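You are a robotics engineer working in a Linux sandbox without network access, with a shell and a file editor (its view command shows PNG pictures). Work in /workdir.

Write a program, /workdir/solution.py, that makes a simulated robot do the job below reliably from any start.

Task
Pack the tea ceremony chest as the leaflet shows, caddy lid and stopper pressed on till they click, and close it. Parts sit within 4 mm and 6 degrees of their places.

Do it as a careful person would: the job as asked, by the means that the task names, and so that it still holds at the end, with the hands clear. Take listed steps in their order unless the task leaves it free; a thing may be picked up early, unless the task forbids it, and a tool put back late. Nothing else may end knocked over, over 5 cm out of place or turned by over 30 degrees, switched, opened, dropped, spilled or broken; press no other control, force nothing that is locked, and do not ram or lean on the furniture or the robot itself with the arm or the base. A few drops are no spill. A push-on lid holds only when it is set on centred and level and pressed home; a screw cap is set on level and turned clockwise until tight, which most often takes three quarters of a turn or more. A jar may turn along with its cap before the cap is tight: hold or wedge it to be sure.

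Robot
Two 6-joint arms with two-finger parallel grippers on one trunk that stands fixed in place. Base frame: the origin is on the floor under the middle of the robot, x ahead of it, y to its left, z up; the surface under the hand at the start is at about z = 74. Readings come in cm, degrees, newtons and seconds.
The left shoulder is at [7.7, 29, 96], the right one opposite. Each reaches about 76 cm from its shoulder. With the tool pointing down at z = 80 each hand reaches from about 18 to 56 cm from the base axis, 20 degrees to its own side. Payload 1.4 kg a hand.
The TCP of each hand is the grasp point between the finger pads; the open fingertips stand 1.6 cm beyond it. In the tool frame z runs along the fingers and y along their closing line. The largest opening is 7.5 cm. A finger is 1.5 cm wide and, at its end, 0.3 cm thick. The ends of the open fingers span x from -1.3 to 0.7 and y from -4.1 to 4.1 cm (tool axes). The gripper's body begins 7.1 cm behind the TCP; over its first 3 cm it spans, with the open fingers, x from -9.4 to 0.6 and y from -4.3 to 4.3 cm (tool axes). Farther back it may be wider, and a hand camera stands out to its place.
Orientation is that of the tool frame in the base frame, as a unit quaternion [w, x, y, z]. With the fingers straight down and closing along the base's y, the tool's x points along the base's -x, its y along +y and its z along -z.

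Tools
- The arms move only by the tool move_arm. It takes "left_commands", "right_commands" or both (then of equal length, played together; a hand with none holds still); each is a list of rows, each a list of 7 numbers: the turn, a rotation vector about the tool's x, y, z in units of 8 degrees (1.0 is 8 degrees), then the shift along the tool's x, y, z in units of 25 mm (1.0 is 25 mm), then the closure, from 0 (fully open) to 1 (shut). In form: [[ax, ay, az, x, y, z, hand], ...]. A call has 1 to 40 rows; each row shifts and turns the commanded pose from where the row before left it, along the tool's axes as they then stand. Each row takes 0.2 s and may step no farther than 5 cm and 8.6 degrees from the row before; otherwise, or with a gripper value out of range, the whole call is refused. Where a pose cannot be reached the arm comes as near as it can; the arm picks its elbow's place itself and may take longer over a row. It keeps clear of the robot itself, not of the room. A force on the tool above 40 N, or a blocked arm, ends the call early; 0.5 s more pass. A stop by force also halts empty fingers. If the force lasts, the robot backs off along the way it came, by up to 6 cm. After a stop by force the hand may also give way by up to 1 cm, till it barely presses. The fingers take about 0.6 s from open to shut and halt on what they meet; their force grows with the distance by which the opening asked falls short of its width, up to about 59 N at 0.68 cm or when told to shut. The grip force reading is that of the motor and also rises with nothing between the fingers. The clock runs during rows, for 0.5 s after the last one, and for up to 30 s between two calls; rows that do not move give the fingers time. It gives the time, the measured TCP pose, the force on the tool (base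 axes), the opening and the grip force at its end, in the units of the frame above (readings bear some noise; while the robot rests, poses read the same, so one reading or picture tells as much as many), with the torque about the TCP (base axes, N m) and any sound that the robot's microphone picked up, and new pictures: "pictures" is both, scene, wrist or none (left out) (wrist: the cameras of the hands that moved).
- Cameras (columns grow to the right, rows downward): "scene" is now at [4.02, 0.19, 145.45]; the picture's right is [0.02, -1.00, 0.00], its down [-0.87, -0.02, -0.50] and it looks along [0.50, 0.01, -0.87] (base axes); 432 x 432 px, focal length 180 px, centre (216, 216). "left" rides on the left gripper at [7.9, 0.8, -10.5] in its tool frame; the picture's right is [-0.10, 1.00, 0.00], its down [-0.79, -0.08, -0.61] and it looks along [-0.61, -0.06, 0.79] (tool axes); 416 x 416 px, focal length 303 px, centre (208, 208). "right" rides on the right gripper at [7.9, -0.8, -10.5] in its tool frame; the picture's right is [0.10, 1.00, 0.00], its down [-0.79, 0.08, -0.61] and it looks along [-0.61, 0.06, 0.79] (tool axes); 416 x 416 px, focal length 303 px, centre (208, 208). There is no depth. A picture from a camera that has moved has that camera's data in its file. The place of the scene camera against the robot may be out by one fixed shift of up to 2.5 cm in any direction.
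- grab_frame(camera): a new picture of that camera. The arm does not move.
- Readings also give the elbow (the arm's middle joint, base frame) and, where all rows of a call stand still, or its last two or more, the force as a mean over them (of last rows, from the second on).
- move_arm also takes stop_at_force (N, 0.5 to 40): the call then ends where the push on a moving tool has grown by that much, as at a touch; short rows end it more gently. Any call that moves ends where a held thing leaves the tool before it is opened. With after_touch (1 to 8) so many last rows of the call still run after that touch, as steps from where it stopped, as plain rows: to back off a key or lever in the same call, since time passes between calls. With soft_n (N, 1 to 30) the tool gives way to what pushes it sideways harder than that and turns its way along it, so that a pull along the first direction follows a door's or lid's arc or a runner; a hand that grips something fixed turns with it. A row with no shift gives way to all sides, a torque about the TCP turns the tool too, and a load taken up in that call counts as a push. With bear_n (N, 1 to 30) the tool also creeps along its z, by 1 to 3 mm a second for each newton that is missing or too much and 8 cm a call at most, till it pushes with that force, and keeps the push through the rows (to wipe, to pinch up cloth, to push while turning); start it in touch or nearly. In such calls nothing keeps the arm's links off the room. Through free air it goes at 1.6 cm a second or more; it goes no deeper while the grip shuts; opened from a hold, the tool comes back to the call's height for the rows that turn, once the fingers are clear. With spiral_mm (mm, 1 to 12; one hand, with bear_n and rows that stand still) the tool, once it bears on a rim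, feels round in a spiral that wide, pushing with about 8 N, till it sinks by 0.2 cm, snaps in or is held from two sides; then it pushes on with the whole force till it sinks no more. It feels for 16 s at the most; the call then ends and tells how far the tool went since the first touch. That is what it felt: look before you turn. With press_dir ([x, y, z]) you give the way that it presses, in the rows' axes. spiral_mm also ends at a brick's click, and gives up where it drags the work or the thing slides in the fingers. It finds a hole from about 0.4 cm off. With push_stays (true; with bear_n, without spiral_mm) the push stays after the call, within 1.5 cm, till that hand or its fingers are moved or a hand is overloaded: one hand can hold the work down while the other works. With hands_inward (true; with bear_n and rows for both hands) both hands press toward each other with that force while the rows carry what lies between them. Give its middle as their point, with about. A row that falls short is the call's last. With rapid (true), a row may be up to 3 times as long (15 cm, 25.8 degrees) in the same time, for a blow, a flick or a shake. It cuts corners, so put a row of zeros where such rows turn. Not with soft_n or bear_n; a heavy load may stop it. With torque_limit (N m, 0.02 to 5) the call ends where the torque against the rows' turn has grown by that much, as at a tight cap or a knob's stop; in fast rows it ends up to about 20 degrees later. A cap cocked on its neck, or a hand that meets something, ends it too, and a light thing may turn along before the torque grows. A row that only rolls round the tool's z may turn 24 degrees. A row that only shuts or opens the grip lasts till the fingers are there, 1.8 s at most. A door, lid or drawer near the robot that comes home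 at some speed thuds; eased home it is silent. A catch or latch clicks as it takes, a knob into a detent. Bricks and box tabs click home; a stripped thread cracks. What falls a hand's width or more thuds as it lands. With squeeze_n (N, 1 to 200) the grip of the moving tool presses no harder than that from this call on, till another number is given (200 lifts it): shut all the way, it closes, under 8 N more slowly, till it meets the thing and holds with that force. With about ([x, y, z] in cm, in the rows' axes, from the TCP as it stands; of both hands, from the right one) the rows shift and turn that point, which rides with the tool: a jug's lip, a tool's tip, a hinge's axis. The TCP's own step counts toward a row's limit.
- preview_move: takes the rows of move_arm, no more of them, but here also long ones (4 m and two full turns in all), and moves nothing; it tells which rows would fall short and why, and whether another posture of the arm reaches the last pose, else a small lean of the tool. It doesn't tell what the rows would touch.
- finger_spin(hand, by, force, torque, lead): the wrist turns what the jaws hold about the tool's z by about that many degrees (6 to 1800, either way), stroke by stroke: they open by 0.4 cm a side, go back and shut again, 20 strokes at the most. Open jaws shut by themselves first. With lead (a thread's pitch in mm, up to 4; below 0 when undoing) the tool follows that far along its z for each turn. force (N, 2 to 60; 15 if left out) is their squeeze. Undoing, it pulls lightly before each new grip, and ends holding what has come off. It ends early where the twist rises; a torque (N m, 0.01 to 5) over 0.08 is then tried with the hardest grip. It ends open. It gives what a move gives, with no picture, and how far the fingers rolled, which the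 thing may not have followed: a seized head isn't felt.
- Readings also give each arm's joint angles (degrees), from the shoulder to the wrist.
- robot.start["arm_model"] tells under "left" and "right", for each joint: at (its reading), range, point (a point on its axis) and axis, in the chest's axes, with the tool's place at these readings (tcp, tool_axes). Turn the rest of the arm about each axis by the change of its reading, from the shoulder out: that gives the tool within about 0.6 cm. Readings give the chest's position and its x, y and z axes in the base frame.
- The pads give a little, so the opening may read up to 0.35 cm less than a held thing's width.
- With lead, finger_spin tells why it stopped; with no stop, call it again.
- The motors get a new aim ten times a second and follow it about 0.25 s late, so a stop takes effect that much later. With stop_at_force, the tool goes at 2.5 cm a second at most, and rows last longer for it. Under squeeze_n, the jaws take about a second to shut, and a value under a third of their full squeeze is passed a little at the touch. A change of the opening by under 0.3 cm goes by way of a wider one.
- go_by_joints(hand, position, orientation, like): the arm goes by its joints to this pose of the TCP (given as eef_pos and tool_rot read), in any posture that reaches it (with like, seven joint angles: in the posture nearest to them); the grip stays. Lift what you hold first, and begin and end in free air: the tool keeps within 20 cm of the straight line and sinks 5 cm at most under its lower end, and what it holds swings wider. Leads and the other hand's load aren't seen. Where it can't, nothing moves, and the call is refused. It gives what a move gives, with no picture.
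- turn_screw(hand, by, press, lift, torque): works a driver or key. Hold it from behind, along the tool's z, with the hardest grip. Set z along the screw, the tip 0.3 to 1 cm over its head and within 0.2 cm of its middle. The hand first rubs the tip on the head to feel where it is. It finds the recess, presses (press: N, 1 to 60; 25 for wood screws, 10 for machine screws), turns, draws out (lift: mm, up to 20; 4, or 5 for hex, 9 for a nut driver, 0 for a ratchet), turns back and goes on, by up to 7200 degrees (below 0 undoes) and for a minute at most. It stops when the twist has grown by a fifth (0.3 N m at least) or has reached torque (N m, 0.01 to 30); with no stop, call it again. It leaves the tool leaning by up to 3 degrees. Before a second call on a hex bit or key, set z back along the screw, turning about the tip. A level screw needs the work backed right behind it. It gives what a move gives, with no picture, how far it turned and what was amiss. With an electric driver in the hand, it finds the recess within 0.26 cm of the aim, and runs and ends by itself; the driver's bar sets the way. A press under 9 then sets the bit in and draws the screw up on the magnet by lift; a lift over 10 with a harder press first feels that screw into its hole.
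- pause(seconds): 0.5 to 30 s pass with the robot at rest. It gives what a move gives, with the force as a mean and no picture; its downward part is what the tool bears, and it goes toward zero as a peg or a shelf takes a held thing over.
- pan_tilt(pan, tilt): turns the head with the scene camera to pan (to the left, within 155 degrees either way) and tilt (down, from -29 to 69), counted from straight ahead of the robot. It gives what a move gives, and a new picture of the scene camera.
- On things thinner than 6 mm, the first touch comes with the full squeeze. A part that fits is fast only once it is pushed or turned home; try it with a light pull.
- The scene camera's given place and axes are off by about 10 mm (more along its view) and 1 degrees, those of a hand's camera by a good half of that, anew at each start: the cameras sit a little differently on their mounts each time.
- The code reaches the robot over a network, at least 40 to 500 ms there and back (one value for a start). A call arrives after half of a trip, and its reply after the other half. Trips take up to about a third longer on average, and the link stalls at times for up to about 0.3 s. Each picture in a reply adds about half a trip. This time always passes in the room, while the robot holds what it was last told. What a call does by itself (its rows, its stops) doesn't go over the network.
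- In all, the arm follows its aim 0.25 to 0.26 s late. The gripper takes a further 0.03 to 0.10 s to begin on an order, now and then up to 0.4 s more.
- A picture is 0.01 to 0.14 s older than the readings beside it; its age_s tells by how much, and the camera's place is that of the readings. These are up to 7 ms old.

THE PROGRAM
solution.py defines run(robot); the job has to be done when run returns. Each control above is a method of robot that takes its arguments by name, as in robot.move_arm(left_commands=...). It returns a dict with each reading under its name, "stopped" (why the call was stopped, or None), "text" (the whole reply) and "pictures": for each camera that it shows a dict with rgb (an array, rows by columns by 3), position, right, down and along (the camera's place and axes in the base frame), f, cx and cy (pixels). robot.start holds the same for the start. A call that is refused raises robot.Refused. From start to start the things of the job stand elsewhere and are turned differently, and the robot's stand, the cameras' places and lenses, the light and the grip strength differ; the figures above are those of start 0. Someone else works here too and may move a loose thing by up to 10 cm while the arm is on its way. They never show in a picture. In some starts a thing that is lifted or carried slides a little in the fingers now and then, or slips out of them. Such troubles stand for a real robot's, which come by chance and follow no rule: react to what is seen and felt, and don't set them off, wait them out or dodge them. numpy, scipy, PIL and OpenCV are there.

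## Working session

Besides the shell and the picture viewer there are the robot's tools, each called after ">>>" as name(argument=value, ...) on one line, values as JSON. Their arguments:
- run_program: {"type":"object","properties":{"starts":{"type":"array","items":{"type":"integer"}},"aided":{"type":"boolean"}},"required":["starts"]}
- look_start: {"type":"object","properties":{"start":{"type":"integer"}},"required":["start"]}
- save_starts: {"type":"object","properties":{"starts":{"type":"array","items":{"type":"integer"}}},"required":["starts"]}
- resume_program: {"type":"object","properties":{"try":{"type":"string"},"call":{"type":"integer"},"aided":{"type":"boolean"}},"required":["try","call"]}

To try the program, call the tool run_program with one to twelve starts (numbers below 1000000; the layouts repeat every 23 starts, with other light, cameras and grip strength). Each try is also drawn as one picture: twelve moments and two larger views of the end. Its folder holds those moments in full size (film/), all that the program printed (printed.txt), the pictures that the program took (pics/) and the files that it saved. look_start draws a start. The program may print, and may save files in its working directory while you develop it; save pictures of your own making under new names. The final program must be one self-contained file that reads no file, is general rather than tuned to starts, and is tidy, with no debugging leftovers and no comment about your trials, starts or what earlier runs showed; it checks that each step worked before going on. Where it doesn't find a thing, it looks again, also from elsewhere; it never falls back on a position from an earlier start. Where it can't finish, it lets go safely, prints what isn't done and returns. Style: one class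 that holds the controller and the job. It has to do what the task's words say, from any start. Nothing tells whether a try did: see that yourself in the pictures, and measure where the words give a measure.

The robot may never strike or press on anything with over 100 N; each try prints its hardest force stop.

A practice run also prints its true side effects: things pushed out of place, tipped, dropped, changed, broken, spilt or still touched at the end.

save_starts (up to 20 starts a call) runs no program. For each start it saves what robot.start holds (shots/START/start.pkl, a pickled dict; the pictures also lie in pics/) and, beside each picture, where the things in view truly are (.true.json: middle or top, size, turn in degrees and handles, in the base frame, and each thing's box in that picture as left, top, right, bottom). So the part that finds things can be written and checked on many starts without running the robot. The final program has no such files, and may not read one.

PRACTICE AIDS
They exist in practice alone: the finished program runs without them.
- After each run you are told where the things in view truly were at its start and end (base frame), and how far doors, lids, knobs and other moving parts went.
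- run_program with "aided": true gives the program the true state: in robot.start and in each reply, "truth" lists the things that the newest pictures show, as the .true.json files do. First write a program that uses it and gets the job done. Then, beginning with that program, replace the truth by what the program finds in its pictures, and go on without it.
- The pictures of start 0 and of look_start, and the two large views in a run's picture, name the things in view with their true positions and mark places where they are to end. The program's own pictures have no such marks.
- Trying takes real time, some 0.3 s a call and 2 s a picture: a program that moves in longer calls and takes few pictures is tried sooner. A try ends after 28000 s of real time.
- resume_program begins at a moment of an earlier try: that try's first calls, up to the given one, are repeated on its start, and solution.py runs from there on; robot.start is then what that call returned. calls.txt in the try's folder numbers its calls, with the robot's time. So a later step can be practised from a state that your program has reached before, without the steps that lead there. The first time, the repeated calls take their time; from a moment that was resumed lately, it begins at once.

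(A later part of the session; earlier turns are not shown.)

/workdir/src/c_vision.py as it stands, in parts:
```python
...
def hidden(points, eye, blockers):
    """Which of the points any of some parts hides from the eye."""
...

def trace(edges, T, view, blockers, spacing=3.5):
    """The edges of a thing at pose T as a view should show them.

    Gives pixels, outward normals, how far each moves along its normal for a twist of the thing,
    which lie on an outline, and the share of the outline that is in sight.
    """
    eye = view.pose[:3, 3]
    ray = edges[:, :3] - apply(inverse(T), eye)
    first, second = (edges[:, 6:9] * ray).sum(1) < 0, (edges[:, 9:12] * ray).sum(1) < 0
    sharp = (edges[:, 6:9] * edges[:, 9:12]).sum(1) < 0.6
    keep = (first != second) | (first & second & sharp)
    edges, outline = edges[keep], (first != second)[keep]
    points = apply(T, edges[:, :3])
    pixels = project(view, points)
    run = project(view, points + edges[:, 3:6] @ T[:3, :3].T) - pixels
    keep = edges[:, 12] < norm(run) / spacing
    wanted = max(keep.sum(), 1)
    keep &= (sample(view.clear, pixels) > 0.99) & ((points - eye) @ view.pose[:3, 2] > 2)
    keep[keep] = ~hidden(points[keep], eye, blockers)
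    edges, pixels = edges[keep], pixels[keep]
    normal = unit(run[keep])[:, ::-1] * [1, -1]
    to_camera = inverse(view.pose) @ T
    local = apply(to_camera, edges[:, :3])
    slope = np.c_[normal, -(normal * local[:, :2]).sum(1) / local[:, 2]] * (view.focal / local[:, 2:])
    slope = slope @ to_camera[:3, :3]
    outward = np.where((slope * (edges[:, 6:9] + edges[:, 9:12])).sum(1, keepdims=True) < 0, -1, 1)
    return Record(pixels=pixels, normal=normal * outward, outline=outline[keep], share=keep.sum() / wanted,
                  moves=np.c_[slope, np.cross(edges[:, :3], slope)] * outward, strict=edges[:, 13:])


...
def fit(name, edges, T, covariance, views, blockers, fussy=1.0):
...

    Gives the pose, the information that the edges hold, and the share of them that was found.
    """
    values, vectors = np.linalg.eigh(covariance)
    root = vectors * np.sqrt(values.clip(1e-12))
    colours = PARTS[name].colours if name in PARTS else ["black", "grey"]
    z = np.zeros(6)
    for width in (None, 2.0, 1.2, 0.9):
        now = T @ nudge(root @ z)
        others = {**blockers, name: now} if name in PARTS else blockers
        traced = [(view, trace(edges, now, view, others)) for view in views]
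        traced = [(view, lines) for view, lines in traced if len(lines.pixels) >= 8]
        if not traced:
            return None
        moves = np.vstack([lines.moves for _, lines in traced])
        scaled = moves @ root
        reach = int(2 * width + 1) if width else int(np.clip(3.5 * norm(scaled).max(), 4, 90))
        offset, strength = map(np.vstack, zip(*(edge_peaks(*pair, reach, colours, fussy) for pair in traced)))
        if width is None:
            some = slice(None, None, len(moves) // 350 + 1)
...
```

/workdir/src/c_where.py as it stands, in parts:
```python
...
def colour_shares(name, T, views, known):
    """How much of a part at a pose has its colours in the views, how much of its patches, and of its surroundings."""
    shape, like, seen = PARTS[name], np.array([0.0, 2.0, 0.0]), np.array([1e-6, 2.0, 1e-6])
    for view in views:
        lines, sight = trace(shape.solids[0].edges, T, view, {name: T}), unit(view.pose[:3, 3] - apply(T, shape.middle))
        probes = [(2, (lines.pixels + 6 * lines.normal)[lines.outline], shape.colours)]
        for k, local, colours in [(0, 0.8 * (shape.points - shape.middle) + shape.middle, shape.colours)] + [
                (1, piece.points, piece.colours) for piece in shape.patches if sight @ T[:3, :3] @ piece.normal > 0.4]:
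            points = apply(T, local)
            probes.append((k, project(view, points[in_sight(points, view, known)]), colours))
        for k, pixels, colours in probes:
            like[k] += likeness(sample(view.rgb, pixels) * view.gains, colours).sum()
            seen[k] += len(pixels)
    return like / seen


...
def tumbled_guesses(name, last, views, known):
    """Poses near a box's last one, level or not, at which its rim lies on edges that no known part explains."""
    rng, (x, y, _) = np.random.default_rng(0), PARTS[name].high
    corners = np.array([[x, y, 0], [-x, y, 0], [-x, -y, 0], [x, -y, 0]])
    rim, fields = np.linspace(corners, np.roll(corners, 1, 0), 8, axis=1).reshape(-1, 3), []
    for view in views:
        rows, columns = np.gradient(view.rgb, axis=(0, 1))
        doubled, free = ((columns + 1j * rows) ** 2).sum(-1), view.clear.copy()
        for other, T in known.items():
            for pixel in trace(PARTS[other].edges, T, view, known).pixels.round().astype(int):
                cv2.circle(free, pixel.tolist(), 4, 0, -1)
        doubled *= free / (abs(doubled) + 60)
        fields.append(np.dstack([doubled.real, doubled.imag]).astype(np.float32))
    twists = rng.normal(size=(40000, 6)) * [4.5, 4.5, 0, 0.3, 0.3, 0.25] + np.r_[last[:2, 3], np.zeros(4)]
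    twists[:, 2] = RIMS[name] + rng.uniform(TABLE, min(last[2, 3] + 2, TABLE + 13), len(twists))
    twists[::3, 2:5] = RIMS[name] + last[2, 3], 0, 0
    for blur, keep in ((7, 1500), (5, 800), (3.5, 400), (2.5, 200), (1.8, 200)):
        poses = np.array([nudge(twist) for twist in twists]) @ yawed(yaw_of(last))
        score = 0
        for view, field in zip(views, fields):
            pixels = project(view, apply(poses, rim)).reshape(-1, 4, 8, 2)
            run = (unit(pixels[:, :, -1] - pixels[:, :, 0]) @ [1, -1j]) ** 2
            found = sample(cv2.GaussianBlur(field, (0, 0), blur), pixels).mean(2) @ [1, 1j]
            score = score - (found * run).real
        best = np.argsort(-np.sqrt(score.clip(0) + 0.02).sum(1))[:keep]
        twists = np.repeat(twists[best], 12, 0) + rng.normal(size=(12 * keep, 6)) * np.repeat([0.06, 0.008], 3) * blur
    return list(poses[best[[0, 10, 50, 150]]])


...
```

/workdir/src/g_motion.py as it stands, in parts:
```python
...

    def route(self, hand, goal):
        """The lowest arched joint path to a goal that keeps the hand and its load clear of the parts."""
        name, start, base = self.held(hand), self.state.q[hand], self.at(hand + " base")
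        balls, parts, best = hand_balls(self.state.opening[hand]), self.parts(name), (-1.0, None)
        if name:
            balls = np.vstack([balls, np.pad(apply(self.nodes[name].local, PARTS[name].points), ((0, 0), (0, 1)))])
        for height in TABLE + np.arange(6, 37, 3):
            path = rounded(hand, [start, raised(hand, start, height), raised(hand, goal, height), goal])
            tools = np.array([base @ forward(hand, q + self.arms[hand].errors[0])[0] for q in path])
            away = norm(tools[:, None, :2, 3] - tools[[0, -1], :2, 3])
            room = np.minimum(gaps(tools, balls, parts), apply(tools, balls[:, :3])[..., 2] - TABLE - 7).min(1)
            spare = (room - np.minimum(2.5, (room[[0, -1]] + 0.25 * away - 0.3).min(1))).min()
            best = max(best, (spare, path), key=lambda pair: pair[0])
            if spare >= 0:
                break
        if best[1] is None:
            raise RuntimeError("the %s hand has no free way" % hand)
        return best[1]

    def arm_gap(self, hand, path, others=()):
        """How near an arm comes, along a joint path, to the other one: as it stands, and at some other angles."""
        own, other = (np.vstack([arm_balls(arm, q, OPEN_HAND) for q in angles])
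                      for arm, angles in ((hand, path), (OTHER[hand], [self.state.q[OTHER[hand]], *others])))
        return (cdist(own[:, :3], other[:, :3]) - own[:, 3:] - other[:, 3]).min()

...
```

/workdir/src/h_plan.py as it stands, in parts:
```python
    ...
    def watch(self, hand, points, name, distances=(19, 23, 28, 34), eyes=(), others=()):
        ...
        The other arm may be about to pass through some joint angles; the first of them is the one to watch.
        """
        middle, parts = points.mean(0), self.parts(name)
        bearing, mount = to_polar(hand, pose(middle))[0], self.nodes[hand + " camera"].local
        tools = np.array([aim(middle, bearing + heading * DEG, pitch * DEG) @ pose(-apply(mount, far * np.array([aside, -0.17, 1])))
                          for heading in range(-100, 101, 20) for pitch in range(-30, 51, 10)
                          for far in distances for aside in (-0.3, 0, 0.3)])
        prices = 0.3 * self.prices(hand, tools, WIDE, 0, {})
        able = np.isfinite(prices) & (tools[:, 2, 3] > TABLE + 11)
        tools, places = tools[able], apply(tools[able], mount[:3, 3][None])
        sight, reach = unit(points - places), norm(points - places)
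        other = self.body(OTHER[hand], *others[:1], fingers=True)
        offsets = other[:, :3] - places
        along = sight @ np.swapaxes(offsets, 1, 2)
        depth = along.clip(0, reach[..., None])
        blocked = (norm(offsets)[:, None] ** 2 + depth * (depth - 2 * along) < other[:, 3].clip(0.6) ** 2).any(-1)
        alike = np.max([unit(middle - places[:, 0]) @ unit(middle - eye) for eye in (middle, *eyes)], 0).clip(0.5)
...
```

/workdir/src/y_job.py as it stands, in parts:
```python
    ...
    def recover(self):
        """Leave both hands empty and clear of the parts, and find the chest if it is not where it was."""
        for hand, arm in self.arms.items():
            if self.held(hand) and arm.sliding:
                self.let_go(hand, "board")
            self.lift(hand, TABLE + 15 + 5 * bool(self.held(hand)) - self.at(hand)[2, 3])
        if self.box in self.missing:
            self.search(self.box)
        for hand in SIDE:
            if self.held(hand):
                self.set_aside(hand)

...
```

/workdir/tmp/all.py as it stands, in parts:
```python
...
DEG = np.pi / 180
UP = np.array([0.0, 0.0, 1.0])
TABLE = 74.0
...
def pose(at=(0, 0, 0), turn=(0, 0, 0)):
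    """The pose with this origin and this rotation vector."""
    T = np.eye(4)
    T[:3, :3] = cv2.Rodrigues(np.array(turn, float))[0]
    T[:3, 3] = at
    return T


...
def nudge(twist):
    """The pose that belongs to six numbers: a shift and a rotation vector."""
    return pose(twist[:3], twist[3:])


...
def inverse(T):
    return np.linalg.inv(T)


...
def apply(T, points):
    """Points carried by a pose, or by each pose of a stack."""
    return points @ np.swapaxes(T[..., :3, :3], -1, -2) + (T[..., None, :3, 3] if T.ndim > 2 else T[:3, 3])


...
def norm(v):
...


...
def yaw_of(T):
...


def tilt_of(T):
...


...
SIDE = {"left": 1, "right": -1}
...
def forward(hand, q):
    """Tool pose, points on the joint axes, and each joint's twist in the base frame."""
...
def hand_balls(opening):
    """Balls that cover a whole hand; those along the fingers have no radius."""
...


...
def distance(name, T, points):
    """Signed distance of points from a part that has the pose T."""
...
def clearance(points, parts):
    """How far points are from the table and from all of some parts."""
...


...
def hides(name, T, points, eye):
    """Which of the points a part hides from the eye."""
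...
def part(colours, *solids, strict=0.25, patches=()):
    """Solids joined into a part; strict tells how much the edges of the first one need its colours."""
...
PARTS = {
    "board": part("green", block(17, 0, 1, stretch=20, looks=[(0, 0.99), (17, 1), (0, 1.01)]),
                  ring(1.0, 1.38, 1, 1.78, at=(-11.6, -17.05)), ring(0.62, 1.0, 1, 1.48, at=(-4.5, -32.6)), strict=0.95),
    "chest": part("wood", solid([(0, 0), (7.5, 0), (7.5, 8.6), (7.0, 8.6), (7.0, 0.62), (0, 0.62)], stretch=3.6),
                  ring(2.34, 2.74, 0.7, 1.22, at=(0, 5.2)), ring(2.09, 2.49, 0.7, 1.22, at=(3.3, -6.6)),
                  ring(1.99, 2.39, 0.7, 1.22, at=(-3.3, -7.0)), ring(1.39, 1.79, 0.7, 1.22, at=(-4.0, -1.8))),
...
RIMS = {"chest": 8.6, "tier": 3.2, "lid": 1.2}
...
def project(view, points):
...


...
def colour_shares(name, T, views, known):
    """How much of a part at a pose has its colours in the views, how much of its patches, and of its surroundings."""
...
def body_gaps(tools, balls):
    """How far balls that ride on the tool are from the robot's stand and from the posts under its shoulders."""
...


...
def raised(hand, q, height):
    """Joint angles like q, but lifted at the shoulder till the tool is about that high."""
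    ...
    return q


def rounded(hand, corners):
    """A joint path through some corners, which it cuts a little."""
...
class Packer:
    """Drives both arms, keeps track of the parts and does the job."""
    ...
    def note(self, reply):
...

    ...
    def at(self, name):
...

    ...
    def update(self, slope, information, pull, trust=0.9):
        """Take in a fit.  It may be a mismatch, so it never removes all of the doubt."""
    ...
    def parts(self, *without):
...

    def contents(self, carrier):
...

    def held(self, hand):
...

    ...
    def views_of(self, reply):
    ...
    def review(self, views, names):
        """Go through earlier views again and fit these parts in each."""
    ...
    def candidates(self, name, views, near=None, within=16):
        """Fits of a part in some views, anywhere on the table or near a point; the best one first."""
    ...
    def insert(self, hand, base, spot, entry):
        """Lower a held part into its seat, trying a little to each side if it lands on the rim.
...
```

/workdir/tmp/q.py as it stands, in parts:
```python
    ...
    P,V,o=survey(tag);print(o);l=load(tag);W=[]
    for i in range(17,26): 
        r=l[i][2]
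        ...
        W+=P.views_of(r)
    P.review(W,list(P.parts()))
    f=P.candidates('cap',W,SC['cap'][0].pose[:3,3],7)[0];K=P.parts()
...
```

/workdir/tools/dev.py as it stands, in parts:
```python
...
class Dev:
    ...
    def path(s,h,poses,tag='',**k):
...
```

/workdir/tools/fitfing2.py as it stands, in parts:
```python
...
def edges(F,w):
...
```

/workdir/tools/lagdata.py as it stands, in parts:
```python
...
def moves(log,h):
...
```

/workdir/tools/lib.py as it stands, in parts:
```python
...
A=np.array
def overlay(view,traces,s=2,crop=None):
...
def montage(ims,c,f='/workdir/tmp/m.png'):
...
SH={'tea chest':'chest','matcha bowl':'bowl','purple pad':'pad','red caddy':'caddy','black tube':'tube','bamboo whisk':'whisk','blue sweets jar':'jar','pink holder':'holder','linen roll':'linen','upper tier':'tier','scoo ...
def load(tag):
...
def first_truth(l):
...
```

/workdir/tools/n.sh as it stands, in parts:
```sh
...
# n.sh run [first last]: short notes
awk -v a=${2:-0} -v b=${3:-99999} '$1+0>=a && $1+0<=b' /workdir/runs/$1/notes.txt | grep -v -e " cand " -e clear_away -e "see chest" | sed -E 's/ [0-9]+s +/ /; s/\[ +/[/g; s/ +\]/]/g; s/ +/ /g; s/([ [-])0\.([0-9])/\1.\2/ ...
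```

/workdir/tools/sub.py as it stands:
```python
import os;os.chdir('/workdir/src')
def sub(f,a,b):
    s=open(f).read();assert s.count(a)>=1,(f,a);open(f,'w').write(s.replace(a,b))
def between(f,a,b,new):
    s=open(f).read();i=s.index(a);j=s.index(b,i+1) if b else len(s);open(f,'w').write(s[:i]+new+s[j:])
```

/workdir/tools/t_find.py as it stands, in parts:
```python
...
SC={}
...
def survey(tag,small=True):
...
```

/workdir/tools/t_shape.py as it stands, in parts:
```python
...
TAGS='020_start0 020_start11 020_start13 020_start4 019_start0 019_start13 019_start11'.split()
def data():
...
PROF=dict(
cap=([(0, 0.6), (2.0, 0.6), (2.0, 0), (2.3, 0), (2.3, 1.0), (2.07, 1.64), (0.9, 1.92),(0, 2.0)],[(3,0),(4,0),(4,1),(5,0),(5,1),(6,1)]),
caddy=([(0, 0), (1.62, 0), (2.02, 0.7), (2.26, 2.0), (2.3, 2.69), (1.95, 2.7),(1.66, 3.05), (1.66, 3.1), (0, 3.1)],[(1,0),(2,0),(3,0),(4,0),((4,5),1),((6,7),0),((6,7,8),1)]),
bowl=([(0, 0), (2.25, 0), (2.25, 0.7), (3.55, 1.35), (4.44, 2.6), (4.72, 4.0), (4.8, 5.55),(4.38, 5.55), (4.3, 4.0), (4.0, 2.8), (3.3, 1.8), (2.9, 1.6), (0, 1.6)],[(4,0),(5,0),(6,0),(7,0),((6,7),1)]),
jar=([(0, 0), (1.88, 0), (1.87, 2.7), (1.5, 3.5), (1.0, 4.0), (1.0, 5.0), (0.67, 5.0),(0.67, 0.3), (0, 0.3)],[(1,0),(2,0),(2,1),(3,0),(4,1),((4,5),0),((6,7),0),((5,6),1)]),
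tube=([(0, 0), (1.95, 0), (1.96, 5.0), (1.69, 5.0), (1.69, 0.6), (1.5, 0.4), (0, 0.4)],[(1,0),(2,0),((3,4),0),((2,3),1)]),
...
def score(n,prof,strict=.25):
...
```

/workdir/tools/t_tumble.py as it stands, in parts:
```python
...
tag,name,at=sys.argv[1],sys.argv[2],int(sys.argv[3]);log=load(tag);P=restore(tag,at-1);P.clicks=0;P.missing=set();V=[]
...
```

View /workdir/tmp/m.png

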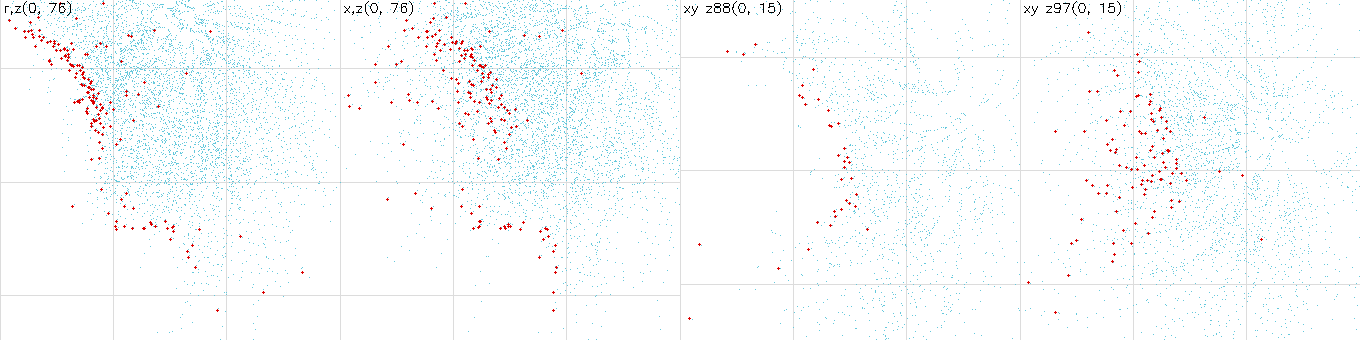

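```bash
cd /workdir; sed -i "s/range(17,26): /range(17,35 if tag[-1]=='9' else 26):/; s/    P.review(W,list/    W=W[-3:];P.review(W,list/" tmp/q.py; rm tmp/m.png; python tmp/q.py | grep -v MISS
```

```text
021_start9 che60 tie72 lid80 pad79 jar59 cad63 fan82 (89/23) hol57 cas61 (90/57) whi65 sto64 lin66 50s 
0.38467566678332876 0.5052722685197287 0.0 155 0.55 [0.89 0.83 0.  ]
021_start8 che64 tie56 lid81 bow62 pad88 jar73 cad79 fan89 (83/6) hol60 cas74 (90/55) tub65 whi76 sto74 lin74 38s 
0.39613579216400635 0.545481104183057 0.0 120 0.5242718446601942 [0.89 0.84 0.  ]
```

View /workdir/tmp/m.png

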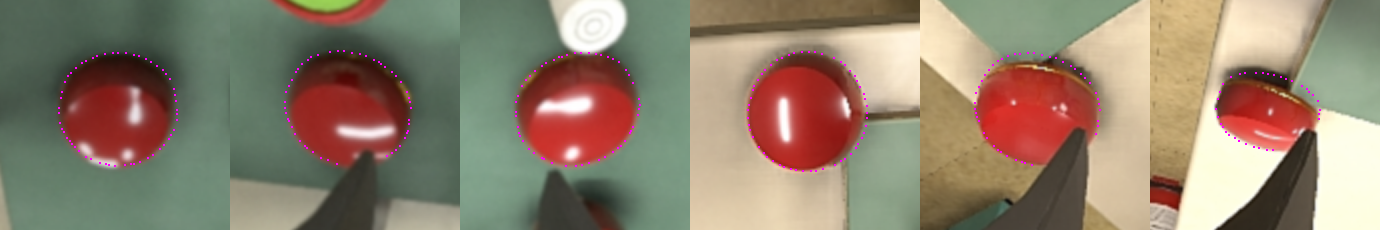

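```bash
cd /workdir; cat tools/t_shape.py; cat tools/t_track.py | head -30
```

```text
from snapview import *
import re,collections
TAGS='020_start0 020_start11 020_start13 020_start4 019_start0 019_start13 019_start11'.split()
def data():
    D=collections.defaultdict(list)
    for tag in TAGS:
        log=load(tag);S=pickle.load(open('/workdir/runs/%s/snaps.pkl'%tag,'rb'));cnt=collections.Counter()
        for l in open('/workdir/runs/%s/notes.txt'%tag):
            m=re.match(r'(\d+) \d+s +see (\w+) (True)',l)
            if not m or m[2] not in PROF: continue
            i,n=int(m[1]),m[2];P=Packer.__new__(Packer);vars(P).update(pickle.loads(S[i]));par=P.nodes[n].parent;cnt[n,par]+=1
            if cnt[n,par]>(2 if par!='chest' else 3): continue
            V=views_at(P,log,i);T=P.at(n);cov=scatter(.15,2*DEG,pose(PARTS[n].middle))
            if par in PARTS and tilt_of(T)<4*DEG:
                def z(x): return P.at('chest')[2,3] if x=='chest' else z(PLACES[x][0])+PLACES[x][1][2]
                c=apply(T,PARTS[n].middle);T=pose((*c[:2],z(n) if par=='chest' else ground(P.at('board'),c)));cov=scatter((.15,.15,.03),.3*DEG)
            for v in V: D[n].append((T,cov,v,{k:x for k,x in P.parts(n,'board').items() if norm((x-T)[:2,3])<14}))
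        del log
    return D
PROF=dict(
cap=([(0, 0.6), (2.0, 0.6), (2.0, 0), (2.3, 0), (2.3, 1.0), (2.07, 1.64), (0.9, 1.92),(0, 2.0)],[(3,0),(4,0),(4,1),(5,0),(5,1),(6,1)]),
caddy=([(0, 0), (1.62, 0), (2.02, 0.7), (2.26, 2.0), (2.3, 2.69), (1.95, 2.7),(1.66, 3.05), (1.66, 3.1), (0, 3.1)],[(1,0),(2,0),(3,0),(4,0),((4,5),1),((6,7),0),((6,7,8),1)]),
bowl=([(0, 0), (2.25, 0), (2.25, 0.7), (3.55, 1.35), (4.44, 2.6), (4.72, 4.0), (4.8, 5.55),(4.38, 5.55), (4.3, 4.0), (4.0, 2.8), (3.3, 1.8), (2.9, 1.6), (0, 1.6)],[(4,0),(5,0),(6,0),(7,0),((6,7),1)]),
jar=([(0, 0), (1.88, 0), (1.87, 2.7), (1.5, 3.5), (1.0, 4.0), (1.0, 5.0), (0.67, 5.0),(0.67, 0.3), (0, 0.3)],[(1,0),(2,0),(2,1),(3,0),(4,1),((4,5),0),((6,7),0),((5,6),1)]),
tube=([(0, 0), (1.95, 0), (1.96, 5.0), (1.69, 5.0), (1.69, 0.6), (1.5, 0.4), (0, 0.4)],[(1,0),(2,0),((3,4),0),((2,3),1)]),
holder=([(0, 0), (1.28, 0), (1.3, 4.0), (0.99, 4.0), (0.99, 0.6), (0.8, 0.4), (0, 0.4)],[(1,0),(2,0),((3,4),0),((2,3),1)]))
def score(n,prof,strict=.25):
    PARTS[n]=part(' '.join(PARTS[n].colours),solid(prof),strict=strict)
    f=[fit(n,PARTS[n].edges,T,c,[v],k) for T,c,v,k in D[n]];f=[x for x in f if x and x.count>20]
    return np.mean([x.match for x in f])
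def one(a):
    n=a.split('_')[0];p,free=PROF[a];p=A(p,float);s0=best=score(n,p)
    for step in (.08,.04,.02):
        for r,c in free:
            for d in (step,-step):
                q=p.copy();q[r,c]+=d*(1+c*.5);s=score(n,q)
                if s>best+.001: p,best=q,s;break
    return '%s %d %.3f %.3f %s'%(a,len(D[n]),s0,best,[tuple(x) for x in p.round(2).tolist()])
if __name__=='__main__':
    D=data();from multiprocessing import Pool
    PROF['bowl_r']=([(0, 0), (2.25, 0), (2.25, 0.7), (3.55, 1.35), (4.44, 2.6), (4.72, 4.0), (4.8, 5.4),(4.74,5.54),(4.6,5.6),(4.46,5.54),(4.4, 5.4), (4.3, 4.0), (4.0, 2.8), (3.3, 1.8), (2.9, 1.6), (0, 1.6)],[(4,0),(5,0),((6,7),0),((9,10),0),((6,7,8,9,10),1)])
    PROF['caddy_r']=([(0, 0), (1.62, 0), (2.02, 0.7), (2.26, 2.0), (2.3, 2.69), (1.93, 2.7),(1.93,3.08),(1.88,3.17),(1.8,3.2),(1.72,3.17),(1.67, 3.05), (0, 3.05)],[(1,0),(2,0),(3,0),(4,0),((4,5),1),((5,6,7),0),((9,10),0),((6,7,8,9),1),((10,11),1)])
    for o in Pool(2).imap(one,PROF): print(o,flush=True)
from snapview import *
import re,collections
# re-fit each confirm of some runs at its believed pose; also at a decoy pose 3 cm aside
def one(tag):
    log=load(tag);S=pickle.load(open('/workdir/runs/%s/snaps.pkl'%tag,'rb'));out=[]
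    for l in open('/workdir/runs/%s/notes.txt'%tag):
        m=re.match(r'(\d+) \d+s +see (\w+) (True|False)',l)
        if not m or m[2] in RIMS or (NAMES and m[2] not in NAMES): continue
        i,n=int(m[1]),m[2];P=Packer.__new__(Packer);vars(P).update(pickle.loads(S[i]));V=views_at(P,log,i)
        f=[fit(n,PARTS[n].edges,P.at(n),scatter(.1,1.5*DEG),[v],P.parts(n)) for v in V];f=[x for x in f if x]
        if f: out.append((n,P.nodes[n].parent if P.nodes[n].parent in PARTS else 'hand',sum(x.match*x.count for x in f)/(6+sum(x.count for x in f)),'%s:%d'%(tag,i)))
    return out
NAMES=os.environ.get('names','').split()
if __name__=='__main__':
    from multiprocessing import Pool
    R=collections.defaultdict(list)
    for o in Pool(2).map(one,sys.argv[1:]):
        for n,p,m,w in o: R[n,p].append((m,w))
    for n in PARTS:
        if any(k[0]==n for k in R): print('%-7s'%n,*['%s n%d %.0f/%.0f/%.0f %s |'%(p,len(R[n,p]),*100*np.percentile([x[0] for x in R[n,p]],[0,20,50]),min(R[n,p])[1][1:].replace('_start','s')) for p in ('board','hand','chest') if R.get((n,p))])
```

```bash
cd /workdir/src; grep -n "trace(" *.py ../tools/{pair,snapview,t_tumble}.py | cut -c1-170; PYTHONPATH=../tools python - <<'E'
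from sub import *
sub('c_vision.py','def trace(edges, T, view, blockers, spacing=3.5):','def trace(name, edges, T, view, blockers):')
sub('c_vision.py','''    keep = edges[:, 12] < norm(run) / spacing
''','''    keep = edges[:, 12] < norm(run) / 3.5
    if name in PARTS:
        keep[keep] = ~hides(name, T, points[keep], eye)
''')
sub('c_vision.py','~hidden(points[keep], eye, blockers)','~hidden(points[keep], eye, {other: where for other, where in blockers.items() if other != name})')
sub('c_vision.py','''        now = T @ nudge(root @ z)
        others = {**blockers, name: now} if name in PARTS else blockers
        traced = [(view, trace(edges, now, view, others)) for view in views]
''','''        traced = [(view, trace(name, edges, T @ nudge(root @ z), view, blockers)) for view in views]
''')
sub('c_where.py','trace(shape.solids[0].edges, T, view, {name: T})','trace(name, shape.solids[0].edges, T, view, {})')
sub('c_where.py','trace(PARTS[other].edges, T, view, known)','trace(other, PARTS[other].edges, T, view, known)')
E
cd ..; cat > tmp/q.py <<'E'
import sys;sys.path.insert(0,'tools')
import t_shape as S
from t_shape import *
S.TAGS[:]='021_start19 021_start11 021_start2 021_start6 020_start0 020_start13 020_start4'.split()
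for k in list(PROF):
    if k!='cap': del PROF[k]
S.D=data()
from multiprocessing import Pool
def f(a):
    r,z,m=a;return a,round(score('cap',[(0,.6),(2,.6),(2,0),(2.33,0),(2.34,m),(r+.002,z-.012),(r,z),(0.9,1.88),(0,2)]),3)
print(len(S.D['cap']),score('cap',[(0, 0.6), (2.0, 0.6), (2.0, 0), (2.33, 0), (2.36, 1.0), (2.02, 1.64), (0.9, 1.88),(0, 2.0)]))
print(sorted(Pool(2).map(f,[(r,z,m) for r in (1.92,1.98,2.04,2.1) for z in (1.45,1.55,1.65) for m in (.7,1.)]),key=lambda x:-x[1])[:8])
E
python tmp/q.py
```

```text
c_vision.py:72:def trace(edges, T, view, blockers, spacing=3.5):
c_vision.py:151:        traced = [(view, trace(edges, now, view, others)) for view in views]
c_where.py:107:        lines, sight = trace(shape.solids[0].edges, T, view, {name: T}), unit(view.pose[:3, 3] - apply(T, shape.middle))
c_where.py:159:            for pixel in trace(PARTS[other].edges, T, view, known).pixels.round().astype(int):
../tools/snapview.py:14:        t=trace(PARTS[x].edges,T if k==0 else P.at(x),v,{**P.parts(),n:T})
../tools/t_tumble.py:13:montage([overlay(v,[trace(PARTS[name].edges,f.pose,v,{**P.parts(),name:f.pose}) for f in F[:1]],1.2) for v in V],3)
51 0.7603496103457641
[((2.04, 1.55, 1.0), np.float64(0.722)), ((2.04, 1.55, 0.7), np.float64(0.721)), ((2.04, 1.65, 1.0), np.float64(0.703)), ((2.04, 1.65, 0.7), np.float64(0.696)), ((1.98, 1.65, 1.0), np.float64(0.669)), ((1.98, 1.65, 0.7), np.float64(0.666)), ((2.1, 1.55, 1.0), np.float64(0.666)), ((2.1, 1.55, 0.7), np.float64(0.66))]
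```

```bash
cd /workdir; sed -i 's/trace(PARTS\[x\]/trace(x,PARTS[x]/' tools/snapview.py; sed -i 's/trace(PARTS\[name\]/trace(name,PARTS[name]/' tools/t_tumble.py; sed -i 's/(2.36, 1.0), (2.02, 1.64)/(2.34, 0.8), (2.04, 1.58)/' src/b_parts.py; cat > tmp/q.py <<'E'
import sys;sys.path.insert(0,'tools')
from t_find import *
def f1(tag):
    ims=[];P,V,o=survey(tag);print(o);l=load(tag);W=[]
    for i in range(17,35 if tag[-1]=='9' else 26): 
        r=l[i][2]
        if 'left_eef_pos' in r: P.note(r)
        W+=P.views_of(r)
    P.nodes.pop('cap',0);W=W[-3:];P.review(W,list(P.parts()))
    f=P.candidates('cap',W,SC['cap'][0].pose[:3,3],7)[0];K=P.parts();t=first_truth(l)['cap']
    print(f.score,f.match,f.detail,f.count,f.share,colour_shares('cap',f.pose,W,K),apply(f.pose,UP),tilt_of(f.pose)/DEG,t['centre'],t['tilt'])
    for v in W:
        c=project(v,f.pose[:3,3][None]+UP)[0].astype(int);im=overlay(v,[trace('cap',PARTS['cap'].edges,f.pose,v,{})],2)
        ims.append(im[max(2*c[1]-115,0):2*c[1]+115,max(2*c[0]-115,0):2*c[0]+115])
    return ims
from multiprocessing import Pool
montage(sum(Pool(2).map(f1,('021_start9','021_start8')),[]),6)
E
rm tmp/m.png; python tmp/q.py
```

```text
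021_start8 che67 tie56 lid90 bow70 pad88 jar79 cad79 cap69 fan89 (83/6) hol60 cas74 (90/55) tub73 whi76 sto74 lin74 36s
0.6869690195658611 0.7025836342261165 0.17747050668472902 190 1.0 [0.94 0.86 0.  ] [ 27.27 -41.82  75.59] 15.101528200820761 [27.0, -41.7, 75.5] 13
021_start9 che60 tie72 lid90 bow61 pad79 jar66 cad63 cap70 fan82 (89/23) hol57 cas61 (90/57) whi65 sto64 lin66 44s 
    MISS tube ['0.52', '0.30', '0.22', '0.22']
0.5533441919369849 0.5470468879046184 0.10518467041555815 232 1.0 [0.88 0.84 0.  ] [ 39.87 -33.63  76.1 ] 0.680434760889013 [39.3, -33.6, 76.0] 0
```

View /workdir/tmp/m.png

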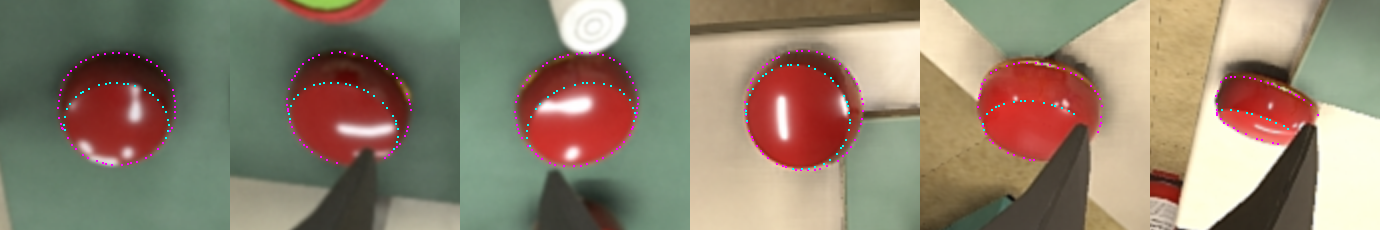

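```bash
cd /workdir; (python tools/t_find.py > tmp/find.txt 2>&1 &); grep -e "==" -e " pick " -e ERR -e searched -e SITS -e ODD runs/021_start6/notes.txt | sed -E 's/ [0-9]+s +/ /; s/\[ +/[/g; s/ +\]/]/g; s/ +/ /g' | cut -c1-130 | grep -v "SITS.*True" | head -70
```

```text
34 pick lid right h2.2 p20 last at [40.09 -2.78 74.99] t0 TRUE [40.0, -3.0, 76.3] 0
53 == tube pack
53 pick chest right h7.0 p40 last at [58.12 -2.69 75.03] t0 TRUE [58.0, -3.0, 79.3] 0
56 ERR pick the chest is not where it was
75 searched chest 18 [49.62 0.06 75.] TRUE [49.6, -0.2, 79.3]
75 pick tube right h4.4 p30 last at [61.26 -36.36 75.01] t0 TRUE [61.0, -36.6, 77.5] 0
110 == bowl pack
110 pick bowl right h4.7 p35 last at [45.1 -43.03 73.99] t0 TRUE [45.0, -43.1, 76.8] 0
143 == holder pack
143 pick holder left h3.3 p20 last at [30.56 23.77 74.] t0 TRUE [30.5, 23.5, 76.0] 0
186 == jar pack
186 pick jar right h4.8 p20 last at [47.14 -18.02 75.04] t0 TRUE [47.0, -18.3, 77.5] 0
227 == stopper pack
227 pick stopper right h1.7 p15 last at [34.37 -24.83 75.] t0 TRUE [34.2, -25.0, 76.1] 0
259 ODD {'heard': 'snap'}
262 == pad pack
276 searched pad 9 [70.23 -42.19 74.] TRUE [69.9, -42.5, 74.4]
276 pick pad right h1.0 p45 stage at [70.23 -42.19 74.] t0 TRUE [69.9, -42.5, 74.4] 0
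299 pick pad left h1.0 p45 stage at [48.64 -19.77 74.99] t0 TRUE [48.4, -20.0, 75.4] 0
323 pick pad left h1.0 p15 last at [48.37 43.49 74.17] t1 TRUE [48.1, 43.3, 74.4] 0
359 SITS pad False bel [-0.21 0.06 -0.03] t1.5 TRUE [-0.22 0.05 0.] t0
359 pick pad left h1.0 p15 last at [49.82 6.4 77.19] t1 TRUE [49.7, 6.1, 77.6] 0
393 == whisk pack
393 pick whisk right h5.8 p25 last at [56.77 -22.38 75.02] t0 TRUE [56.6, -22.7, 78.4] 0
431 == caddy pack
431 pick caddy left h2.3 p30 last at [32.83 -18.76 74.98] t2 TRUE [32.8, -19.0, 76.6] 0
473 == linen pack
473 pick linen right h4.8 p45 last at [57.47 -43.11 73.99] t0 TRUE [57.2, -43.4, 77.0] 0
511 == cap pack
511 pick cap right h1.0 p30 last at [45.92 -27.71 75.] t0 TRUE [45.8, -28.0, 76.0] 0
551 ODD {'heard': 'snap'}
556 SITS cap False bel [0.11 0.03 0.05] t2.3 TRUE [0. 0. 0.] t0
556 pick cap left h1.0 p20 last at [50.35 6.13 80.88] t2 TRUE [50.1, 5.9, 81.8] 0
601 == tier pack
601 ERR rake the tier lies where no grip brings it to its place
612 searched tier 9 [58.34 23.24 75.] TRUE [58.3, 22.9, 76.6]
612 ERR rake the tier lies where no grip brings it to its place
649 searched tier 36 [58.32 23.25 75.] TRUE [58.3, 22.9, 76.6]
649 ERR rake the tier lies where no grip brings it to its place
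658 searched tier 9 [58.3 23.22 75.] TRUE [58.3, 22.9, 76.6]
658 ERR rake the tier lies where no grip brings it to its place
667 searched tier 9 [58.3 23.22 75.] TRUE [58.3, 22.9, 76.6]
667 ERR rake the tier lies where no grip brings it to its place
676 searched tier 9 [58.3 23.23 75.] TRUE [58.3, 22.9, 76.6]
676 ERR rake the tier lies where no grip brings it to its place
685 searched tier 9 [58.3 23.22 75.] TRUE [58.3, 22.9, 76.6]
685 ERR rake the tier lies where no grip brings it to its place
694 searched tier 9 [58.31 23.23 75.] TRUE [58.3, 22.9, 76.6]
694 ERR rake the tier lies where no grip brings it to its place
694 ERR persist the tier could not be brought to its place
```

```bash
cd /workdir; cat tools/snapview.py | head -24; cat > tools/top.py <<'E'
from lib import *
def snap(tag,i):
    S=pickle.load(open('/workdir/runs/%s/snaps.pkl'%tag,'rb'));i=max(k for k in S if k<=i);P=Packer.__new__(Packer);vars(P).update(pickle.loads(S[i]));return P
def top(parts,s=5):
    im=np.full((66*s,130*s,3),255,np.uint8);px=lambda p:(np.c_[65-p[:,1],82-p[:,0]]*s).astype(np.int32)
    for n,T in parts.items():
        for b in PARTS[n].solids: cv2.polylines(im,[cv2.convexHull(px(apply(T,b.edges[:,:3])))],1,(0,0,0))
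        cv2.putText(im,n,px(T[None,:3,3])[0].tolist(),0,.35,(0,0,200))
    return im
if __name__=='__main__': montage([top(snap(a.split(':')[0],int(a.split(':')[1])).parts()) for a in sys.argv[1:]],2)
E
python tools/top.py 021_start6:85 021_start6:601
```

```text
from lib import *
import lib
def restore(tag,i):
    S=pickle.load(open('/workdir/runs/%s/snaps.pkl'%tag,'rb'));k=max(j for j in S if j<=i)
    P=Packer.__new__(Packer);vars(P).update(pickle.loads(S[k]));return P
def views_at(P,log,i):
    out=[]
    while log[i][0]=='grab_frame': out=P.views_of(log[i][2])+out;i-=1
    return out
def crop(P,v,names,size=400,pad=1.25,T=None,marks=True):
    n=names[0];T=P.at(n) if T is None else T;c=project(v,apply(T,PARTS[n].points));m=(c.min(0)+c.max(0))/2;r=max(np.ptp(c,axis=0).max()/2*pad,25);s=size/2/r
    im=cv2.warpAffine((255*(v.rgb/255).clip(0,1)**.7).astype(np.uint8)[...,::-1],A([[s,0,size/2-s*m[0]],[0,s,size/2-s*m[1]]]),(size,size),flags=cv2.INTER_CUBIC)
    for k,x in enumerate(names if marks else []):
        t=trace(x,PARTS[x].edges,T if k==0 else P.at(x),v,{**P.parts(),n:T})
        for u in t.pixels: cv2.circle(im,tuple(((u-m)*s+size/2).round().astype(int).tolist()),1,[(255,0,255),(255,255,0),(0,255,0)][min(k,2)],-1)
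    return im
if __name__=='__main__':
    tag=sys.argv[1];names=sys.argv[2].split(',');log=load(tag);ims=[]
    for i in map(int,sys.argv[3:]):
        P=restore(tag,i)
        for v in views_at(P,log,i): ims.append(crop(P,v,names,int(os.environ.get('size',380)),float(os.environ.get('pad',1.35))))
    montage(ims,4)
```

View /workdir/tmp/m.png

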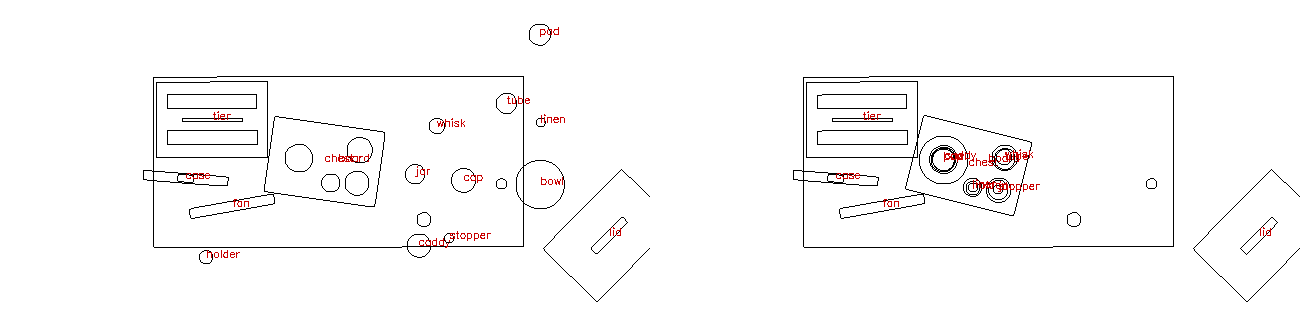

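```bash
cd /workdir; cat > tools/moves.py <<'E'
from lib import *
# moves.py run part...: when the truth of a part changed
l=load(sys.argv[1])
for name in sys.argv[2:]:
    last=None
    for i,(n,k,r) in enumerate(l):
        for t in r.get('truth') or []:
            if SH.get(t['name'])==name:
                if last is None or norm(A(t['centre'])-last['centre'])>.25 or abs(t['yaw']-last['yaw'])>1.5: print(name,i,t['centre'],t['yaw'],t['tilt']);last=t
E
python tools/moves.py 021_start6 chest tier
```

```text
chest 0 [58.0, -3.0, 79.3] -90.0 0
chest 54 [51.1, -2.1, 79.3] -90.0 0
chest 61 [49.6, -0.3, 79.3] -98.0 0
chest 201 [48.7, 1.0, 79.3] -104.0 0
tier 0 [58.0, 22.2, 76.6] -90.0 0
tier 201 [58.3, 22.9, 76.6] -91.0 0
```

```bash
cd /workdir; cat > tools/calls.py <<'E'
from lib import *
# calls.py run part first last ...
l=load(sys.argv[1]);a=list(map(int,sys.argv[3:]))
for lo,hi in zip(a[::2],a[1::2]):
  for i in range(lo,hi+1):
    n,k,r=l[i];t=[(*t['centre'],t['yaw'],t['tilt']) for t in r.get('truth') or [] if SH.get(t['name'])==sys.argv[2]]
    print(i,n[:4],r.get('clock',''),*[(h[0],len(k.get(h+'_commands',[])),r[h+'_eef_pos'],r[h+'_wrist_force'],r[h+'_grip_width']) for h in SIDE if h+'_commands' in k or k.get('hand')==h],k.get('camera',''),*t[:1],r.get('heard') or '')
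E
python tools/calls.py 021_start6 chest 52 62 197 202
```

```text
52 move 172.5 ('r', 6, [34.68, -57.21, 81.61], [-1.2, 0.6, -3.1], 4.14)  (58.0, -3.0, 79.3, -90.0, 0) 
53 grab  right (58.0, -3.0, 79.3, -90.0, 0) 
54 move 179.5 ('r', 28, [50.91, -2.99, 87.3], [-2.9, -1.6, -0.6], 2.85)  (51.1, -2.1, 79.3, -90.0, 0) 
55 go_b 180.5 ('r', 0, [50.93, -3.05, 87.34], [1.0, 0.0, 0.0], 2.85)  (51.1, -2.1, 79.3, -90.0, 0) 
56 grab  right (51.1, -2.1, 79.3, -90.0, 0) 
57 move 182.7 ('r', 4, [50.93, -3.19, 88.74], [-1.7, -0.8, -2.0], 2.85)  (51.1, -2.1, 79.3, -90.0, 0) 
58 move 186.8 ('r', 16, [44.86, -10.14, 85.91], [-0.4, -0.2, 2.2], 7.51)  (51.1, -2.1, 79.3, -90.0, 0) 
59 go_b 187.8 ('r', 0, [44.85, -10.12, 85.96], [0.6, 0.3, -1.1], 7.51)  (51.1, -2.1, 79.3, -90.0, 0) 
60 grab  right (51.1, -2.1, 79.3, -90.0, 0) 
61 move 191.7 ('r', 13, [44.52, 7.67, 85.65], [-3.8, -8.5, -0.1], 7.47)  (49.6, -0.3, 79.3, -98.0, 0) 
62 go_b 192.7 ('r', 0, [44.5, 7.42, 85.6], [3.8, 6.3, 0.7], 7.51)  (49.6, -0.3, 79.3, -98.0, 0) 
197 move 415.4 ('r', 3, [46.95, -18.25, 80.41], [0.1, 0.3, -0.2], 4.44)  (49.6, -0.2, 79.3, -98.0, 0) 
198 move 417.5 ('r', 1, [47.05, -18.31, 80.67], [-1.9, 0.6, -0.2], 1.85)  (49.6, -0.2, 79.3, -98.0, 0) 
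199 move 419.5 ('r', 6, [46.8, -18.43, 84.79], [-0.7, -1.0, -1.9], 1.85)  (49.6, -0.2, 79.3, -98.0, 0) 
200 grab  right (49.6, -0.2, 79.3, -98.0, 0) 
201 move 423.7 ('r', 14, [44.91, -7.28, 90.78], [-2.6, -1.6, -1.0], 1.85)  (48.7, 1.0, 79.3, -104.0, 0) 
202 go_b 424.7 ('r', 0, [44.88, -7.37, 90.77], [-0.4, 0.9, -0.2], 1.85)  (48.7, 1.0, 79.3, -104.0, 0) 
```

```bash
cd /workdir; cat > tmp/q.py <<'E'
import sys;sys.path.insert(0,'tools')
from top import *
l=load('021_start6');P=snap('021_start6',200);h='right'
T=forward(h,P.arms[h].command)[0];off=P.at(h)@inverse(forward(h,P.state.q[h])[0])
print(P.at('jar')[:3,3],P.at('chest')[:3,3],yaw_of(P.at('chest'))/DEG)
for r in l[201][1][h+'_commands']:
    T=T@nudge(np.r_[A(r[3:6])*2.5,A(r[:3])*8*DEG]);J=off@T@P.nodes['jar'].local
    print(J[:3,3],distance('chest',P.at('chest'),apply(J,PARTS['jar'].points)).min().round(1),end=' | ')
print([ (t['centre'],t['tilt']) for i in (200,201) for t in l[i][2]['truth'] if 'jar' in t['name']])
E
python tmp/q.py; cat tmp/find.txt
```

```text
[ 46.81 -18.14  79.05] [49.68  0.02 75.07] -8.268477326694637
[ 46.72 -18.19  80.05] 5.4 | [ 46.65 -17.63  81.31] 4.9 | [ 46.14 -16.52  80.79] 3.9 | [ 46.04 -15.26  81.32] 2.6 | [ 45.95 -14.    81.85] 1.4 | [ 45.85 -12.72  82.38] 0.2 | [ 45.76 -11.45  82.91] -0.2 | [ 45.65 -10.19  83.45] 0.0 | [45.55 -8.94 83.99] 0.4 | [45.46 -7.88 84.46] 0.9 | [45.39 -7.12 84.8 ] 1.6 | [45.35 -6.67 85.01] 2.1 | [45.33 -6.49 85.09] 2.3 | [45.33 -6.49 85.09] 2.3 | [([46.7, -18.4, 81.5], 1), ([45.0, -7.6, 87.5], 2)]
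100 che75 tie61 lid93 bow83 pad89 jar82 cad78 cap73 fan93 (81/7) hol84 cas79 (92/58) tub75 whi73 sto75 lin78 33s
101 che68 tie74 lid96 bow68 pad86 jar75 cad72 cap73 fan88 (81/32) hol80 (90/53) tub64 whi80 sto76 lin79 31s 
    BAD case [0.04 0.06 0.11] dt9 dy-0 m0.67 s0.71
```

```bash
cd /workdir/src; PYTHONPATH=../tools python - <<'E'
from sub import *
between('g_motion.py','    def route(','    def arm_gap','''    def safe_height(self):
        """The height above which nothing stands, wherever the parts are."""
        return self.at(self.box)[2, 3] + RIMS[self.box] if self.box in self.nodes else TABLE + 10

    def route(self, hand, goal):
        """The lowest arched joint path to a goal that keeps the hand and its load clear of the parts, and well above them."""
        name, start, base = self.held(hand), self.state.q[hand], self.at(hand + " base")
        balls, parts, best = hand_balls(self.state.opening[hand]), self.parts(*self.contents(hand)), (-1.0, None)
        if name:
            balls = np.vstack([balls, np.pad(apply(self.nodes[name].local, PARTS[name].points), ((0, 0), (0, 1)))])
        for height in TABLE + np.arange(6, 37, 2):
            path = rounded(hand, [start, raised(hand, start, height), raised(hand, goal, height), goal])
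            tools = np.array([base @ forward(hand, q + self.arms[hand].errors[0])[0] for q in path])
            points, away = apply(tools, balls[:, :3]), norm(tools[:, None, :2, 3] - tools[[0, -1], :2, 3])
            room = np.min([clearance(points, parts) - balls[:, 3], body_gaps(tools, balls) + 3,
                           2 + (points[..., 2] - self.safe_height()) / 4], -1)
            spare = (room - np.minimum(2.5, (room[:, None, [0, -1]] + 0.25 * away - 0.3).min(-1))).min()
            best = max(best, (spare, path), key=lambda pair: pair[0])
            if spare >= 0:
                break
        if best[1] is None:
            raise RuntimeError("the %s hand has no free way" % hand)
        return best[1]

''')
sub('h_plan.py','(tools[:, 2, 3] > TABLE + 11)','(tools[:, 2, 3] > (TABLE + 11 if others else self.safe_height() + 3.5))')
sub('y_job.py','TABLE + 15 + 5 * bool(self.held(hand))','self.safe_height() + 5 + 5 * bool(self.held(hand))')
E
sleep 200; cat ../tmp/find.txt
```

```text
100 che75 tie61 lid93 bow83 pad89 jar82 cad78 cap73 fan93 (81/7) hol84 cas79 (92/58) tub75 whi73 sto75 lin78 33s
101 che68 tie74 lid96 bow68 pad86 jar75 cad72 cap73 fan88 (81/32) hol80 (90/53) tub64 whi80 sto76 lin79 31s 
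    BAD case [0.04 0.06 0.11] dt9 dy-0 m0.67 s0.71
102 che74 tie68 lid91 bow72 pad81 jar78 cap69 fan90 (68/18) hol80 cas77 (90/53) whi71 sto76 lin78 45s 
    MISS caddy ['0.56', '0.22', '0.02', '-0.01'] 
    MISS tube ['0.52', '0.47', '0.21', '0.19']
107 che47 tie71 lid91 bow63 pad88 jar70 cad78 cap65 fan95 (86/6) hol77 cas74 (92/61) tub57 sto79 lin75 48s 
    MISS whisk ['0.51', '0.29', '0.18', '0.17']
116 che67 tie62 lid94 bow69 pad86 jar73 cad73 cap61 fan85 (86/4) hol69 cas85 (91/59) whi68 sto76 lin76 40s 
    MISS tube ['0.56', '0.37', '0.20', '0.12']
117 che66 tie67 lid97 bow73 pad83 jar81 cad74 cap71 hol79 cas83 (92/57) tub71 whi75 sto77 lin78 41s 
    MISS fan ['0.39', '0.33', '0.31', '0.09']
118 che64 tie58 lid95 bow74 pad84 jar78 cad73 cap71 fan90 (82/9) hol77 cas84 (93/57) tub63 whi75 sto74 lin76 36s
119 che63 tie66 lid93 pad77 jar77 cad57 cap62 fan92 (87/8) hol76 cas78 (87/58) whi68 sto74 lin65 56s 
    MISS bowl ['0.45', '0.14', '0.13', '0.10'] 
    MISS tube ['0.50', '0.36', '0.13', '0.08']
120 che78 tie64 lid89 bow68 pad78 jar77 cap64 fan87 (82/13) hol62 cas84 (89/61) whi65 sto63 lin72 52s 
    MISS caddy ['0.50', '0.24', '0.02', '-0.01'] 
    MISS tube ['0.54', '0.28', '0.18', '0.16']
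121 che61 tie65 lid85 pad82 jar81 cad75 cap73 fan83 (80/17) hol61 cas75 (84/55) tub61 whi76 sto78 lin70 53s 
    MISS bowl ['0.56', '0.17', '0.16', '0.10']
127 che64 tie68 lid84 bow62 pad83 jar75 cad73 cap75 fan97 (87/19) hol75 cas77 (92/58) tub57 sto66 lin75 44s 
    MISS whisk ['0.42', '0.25', '0.20', '0.19']
```

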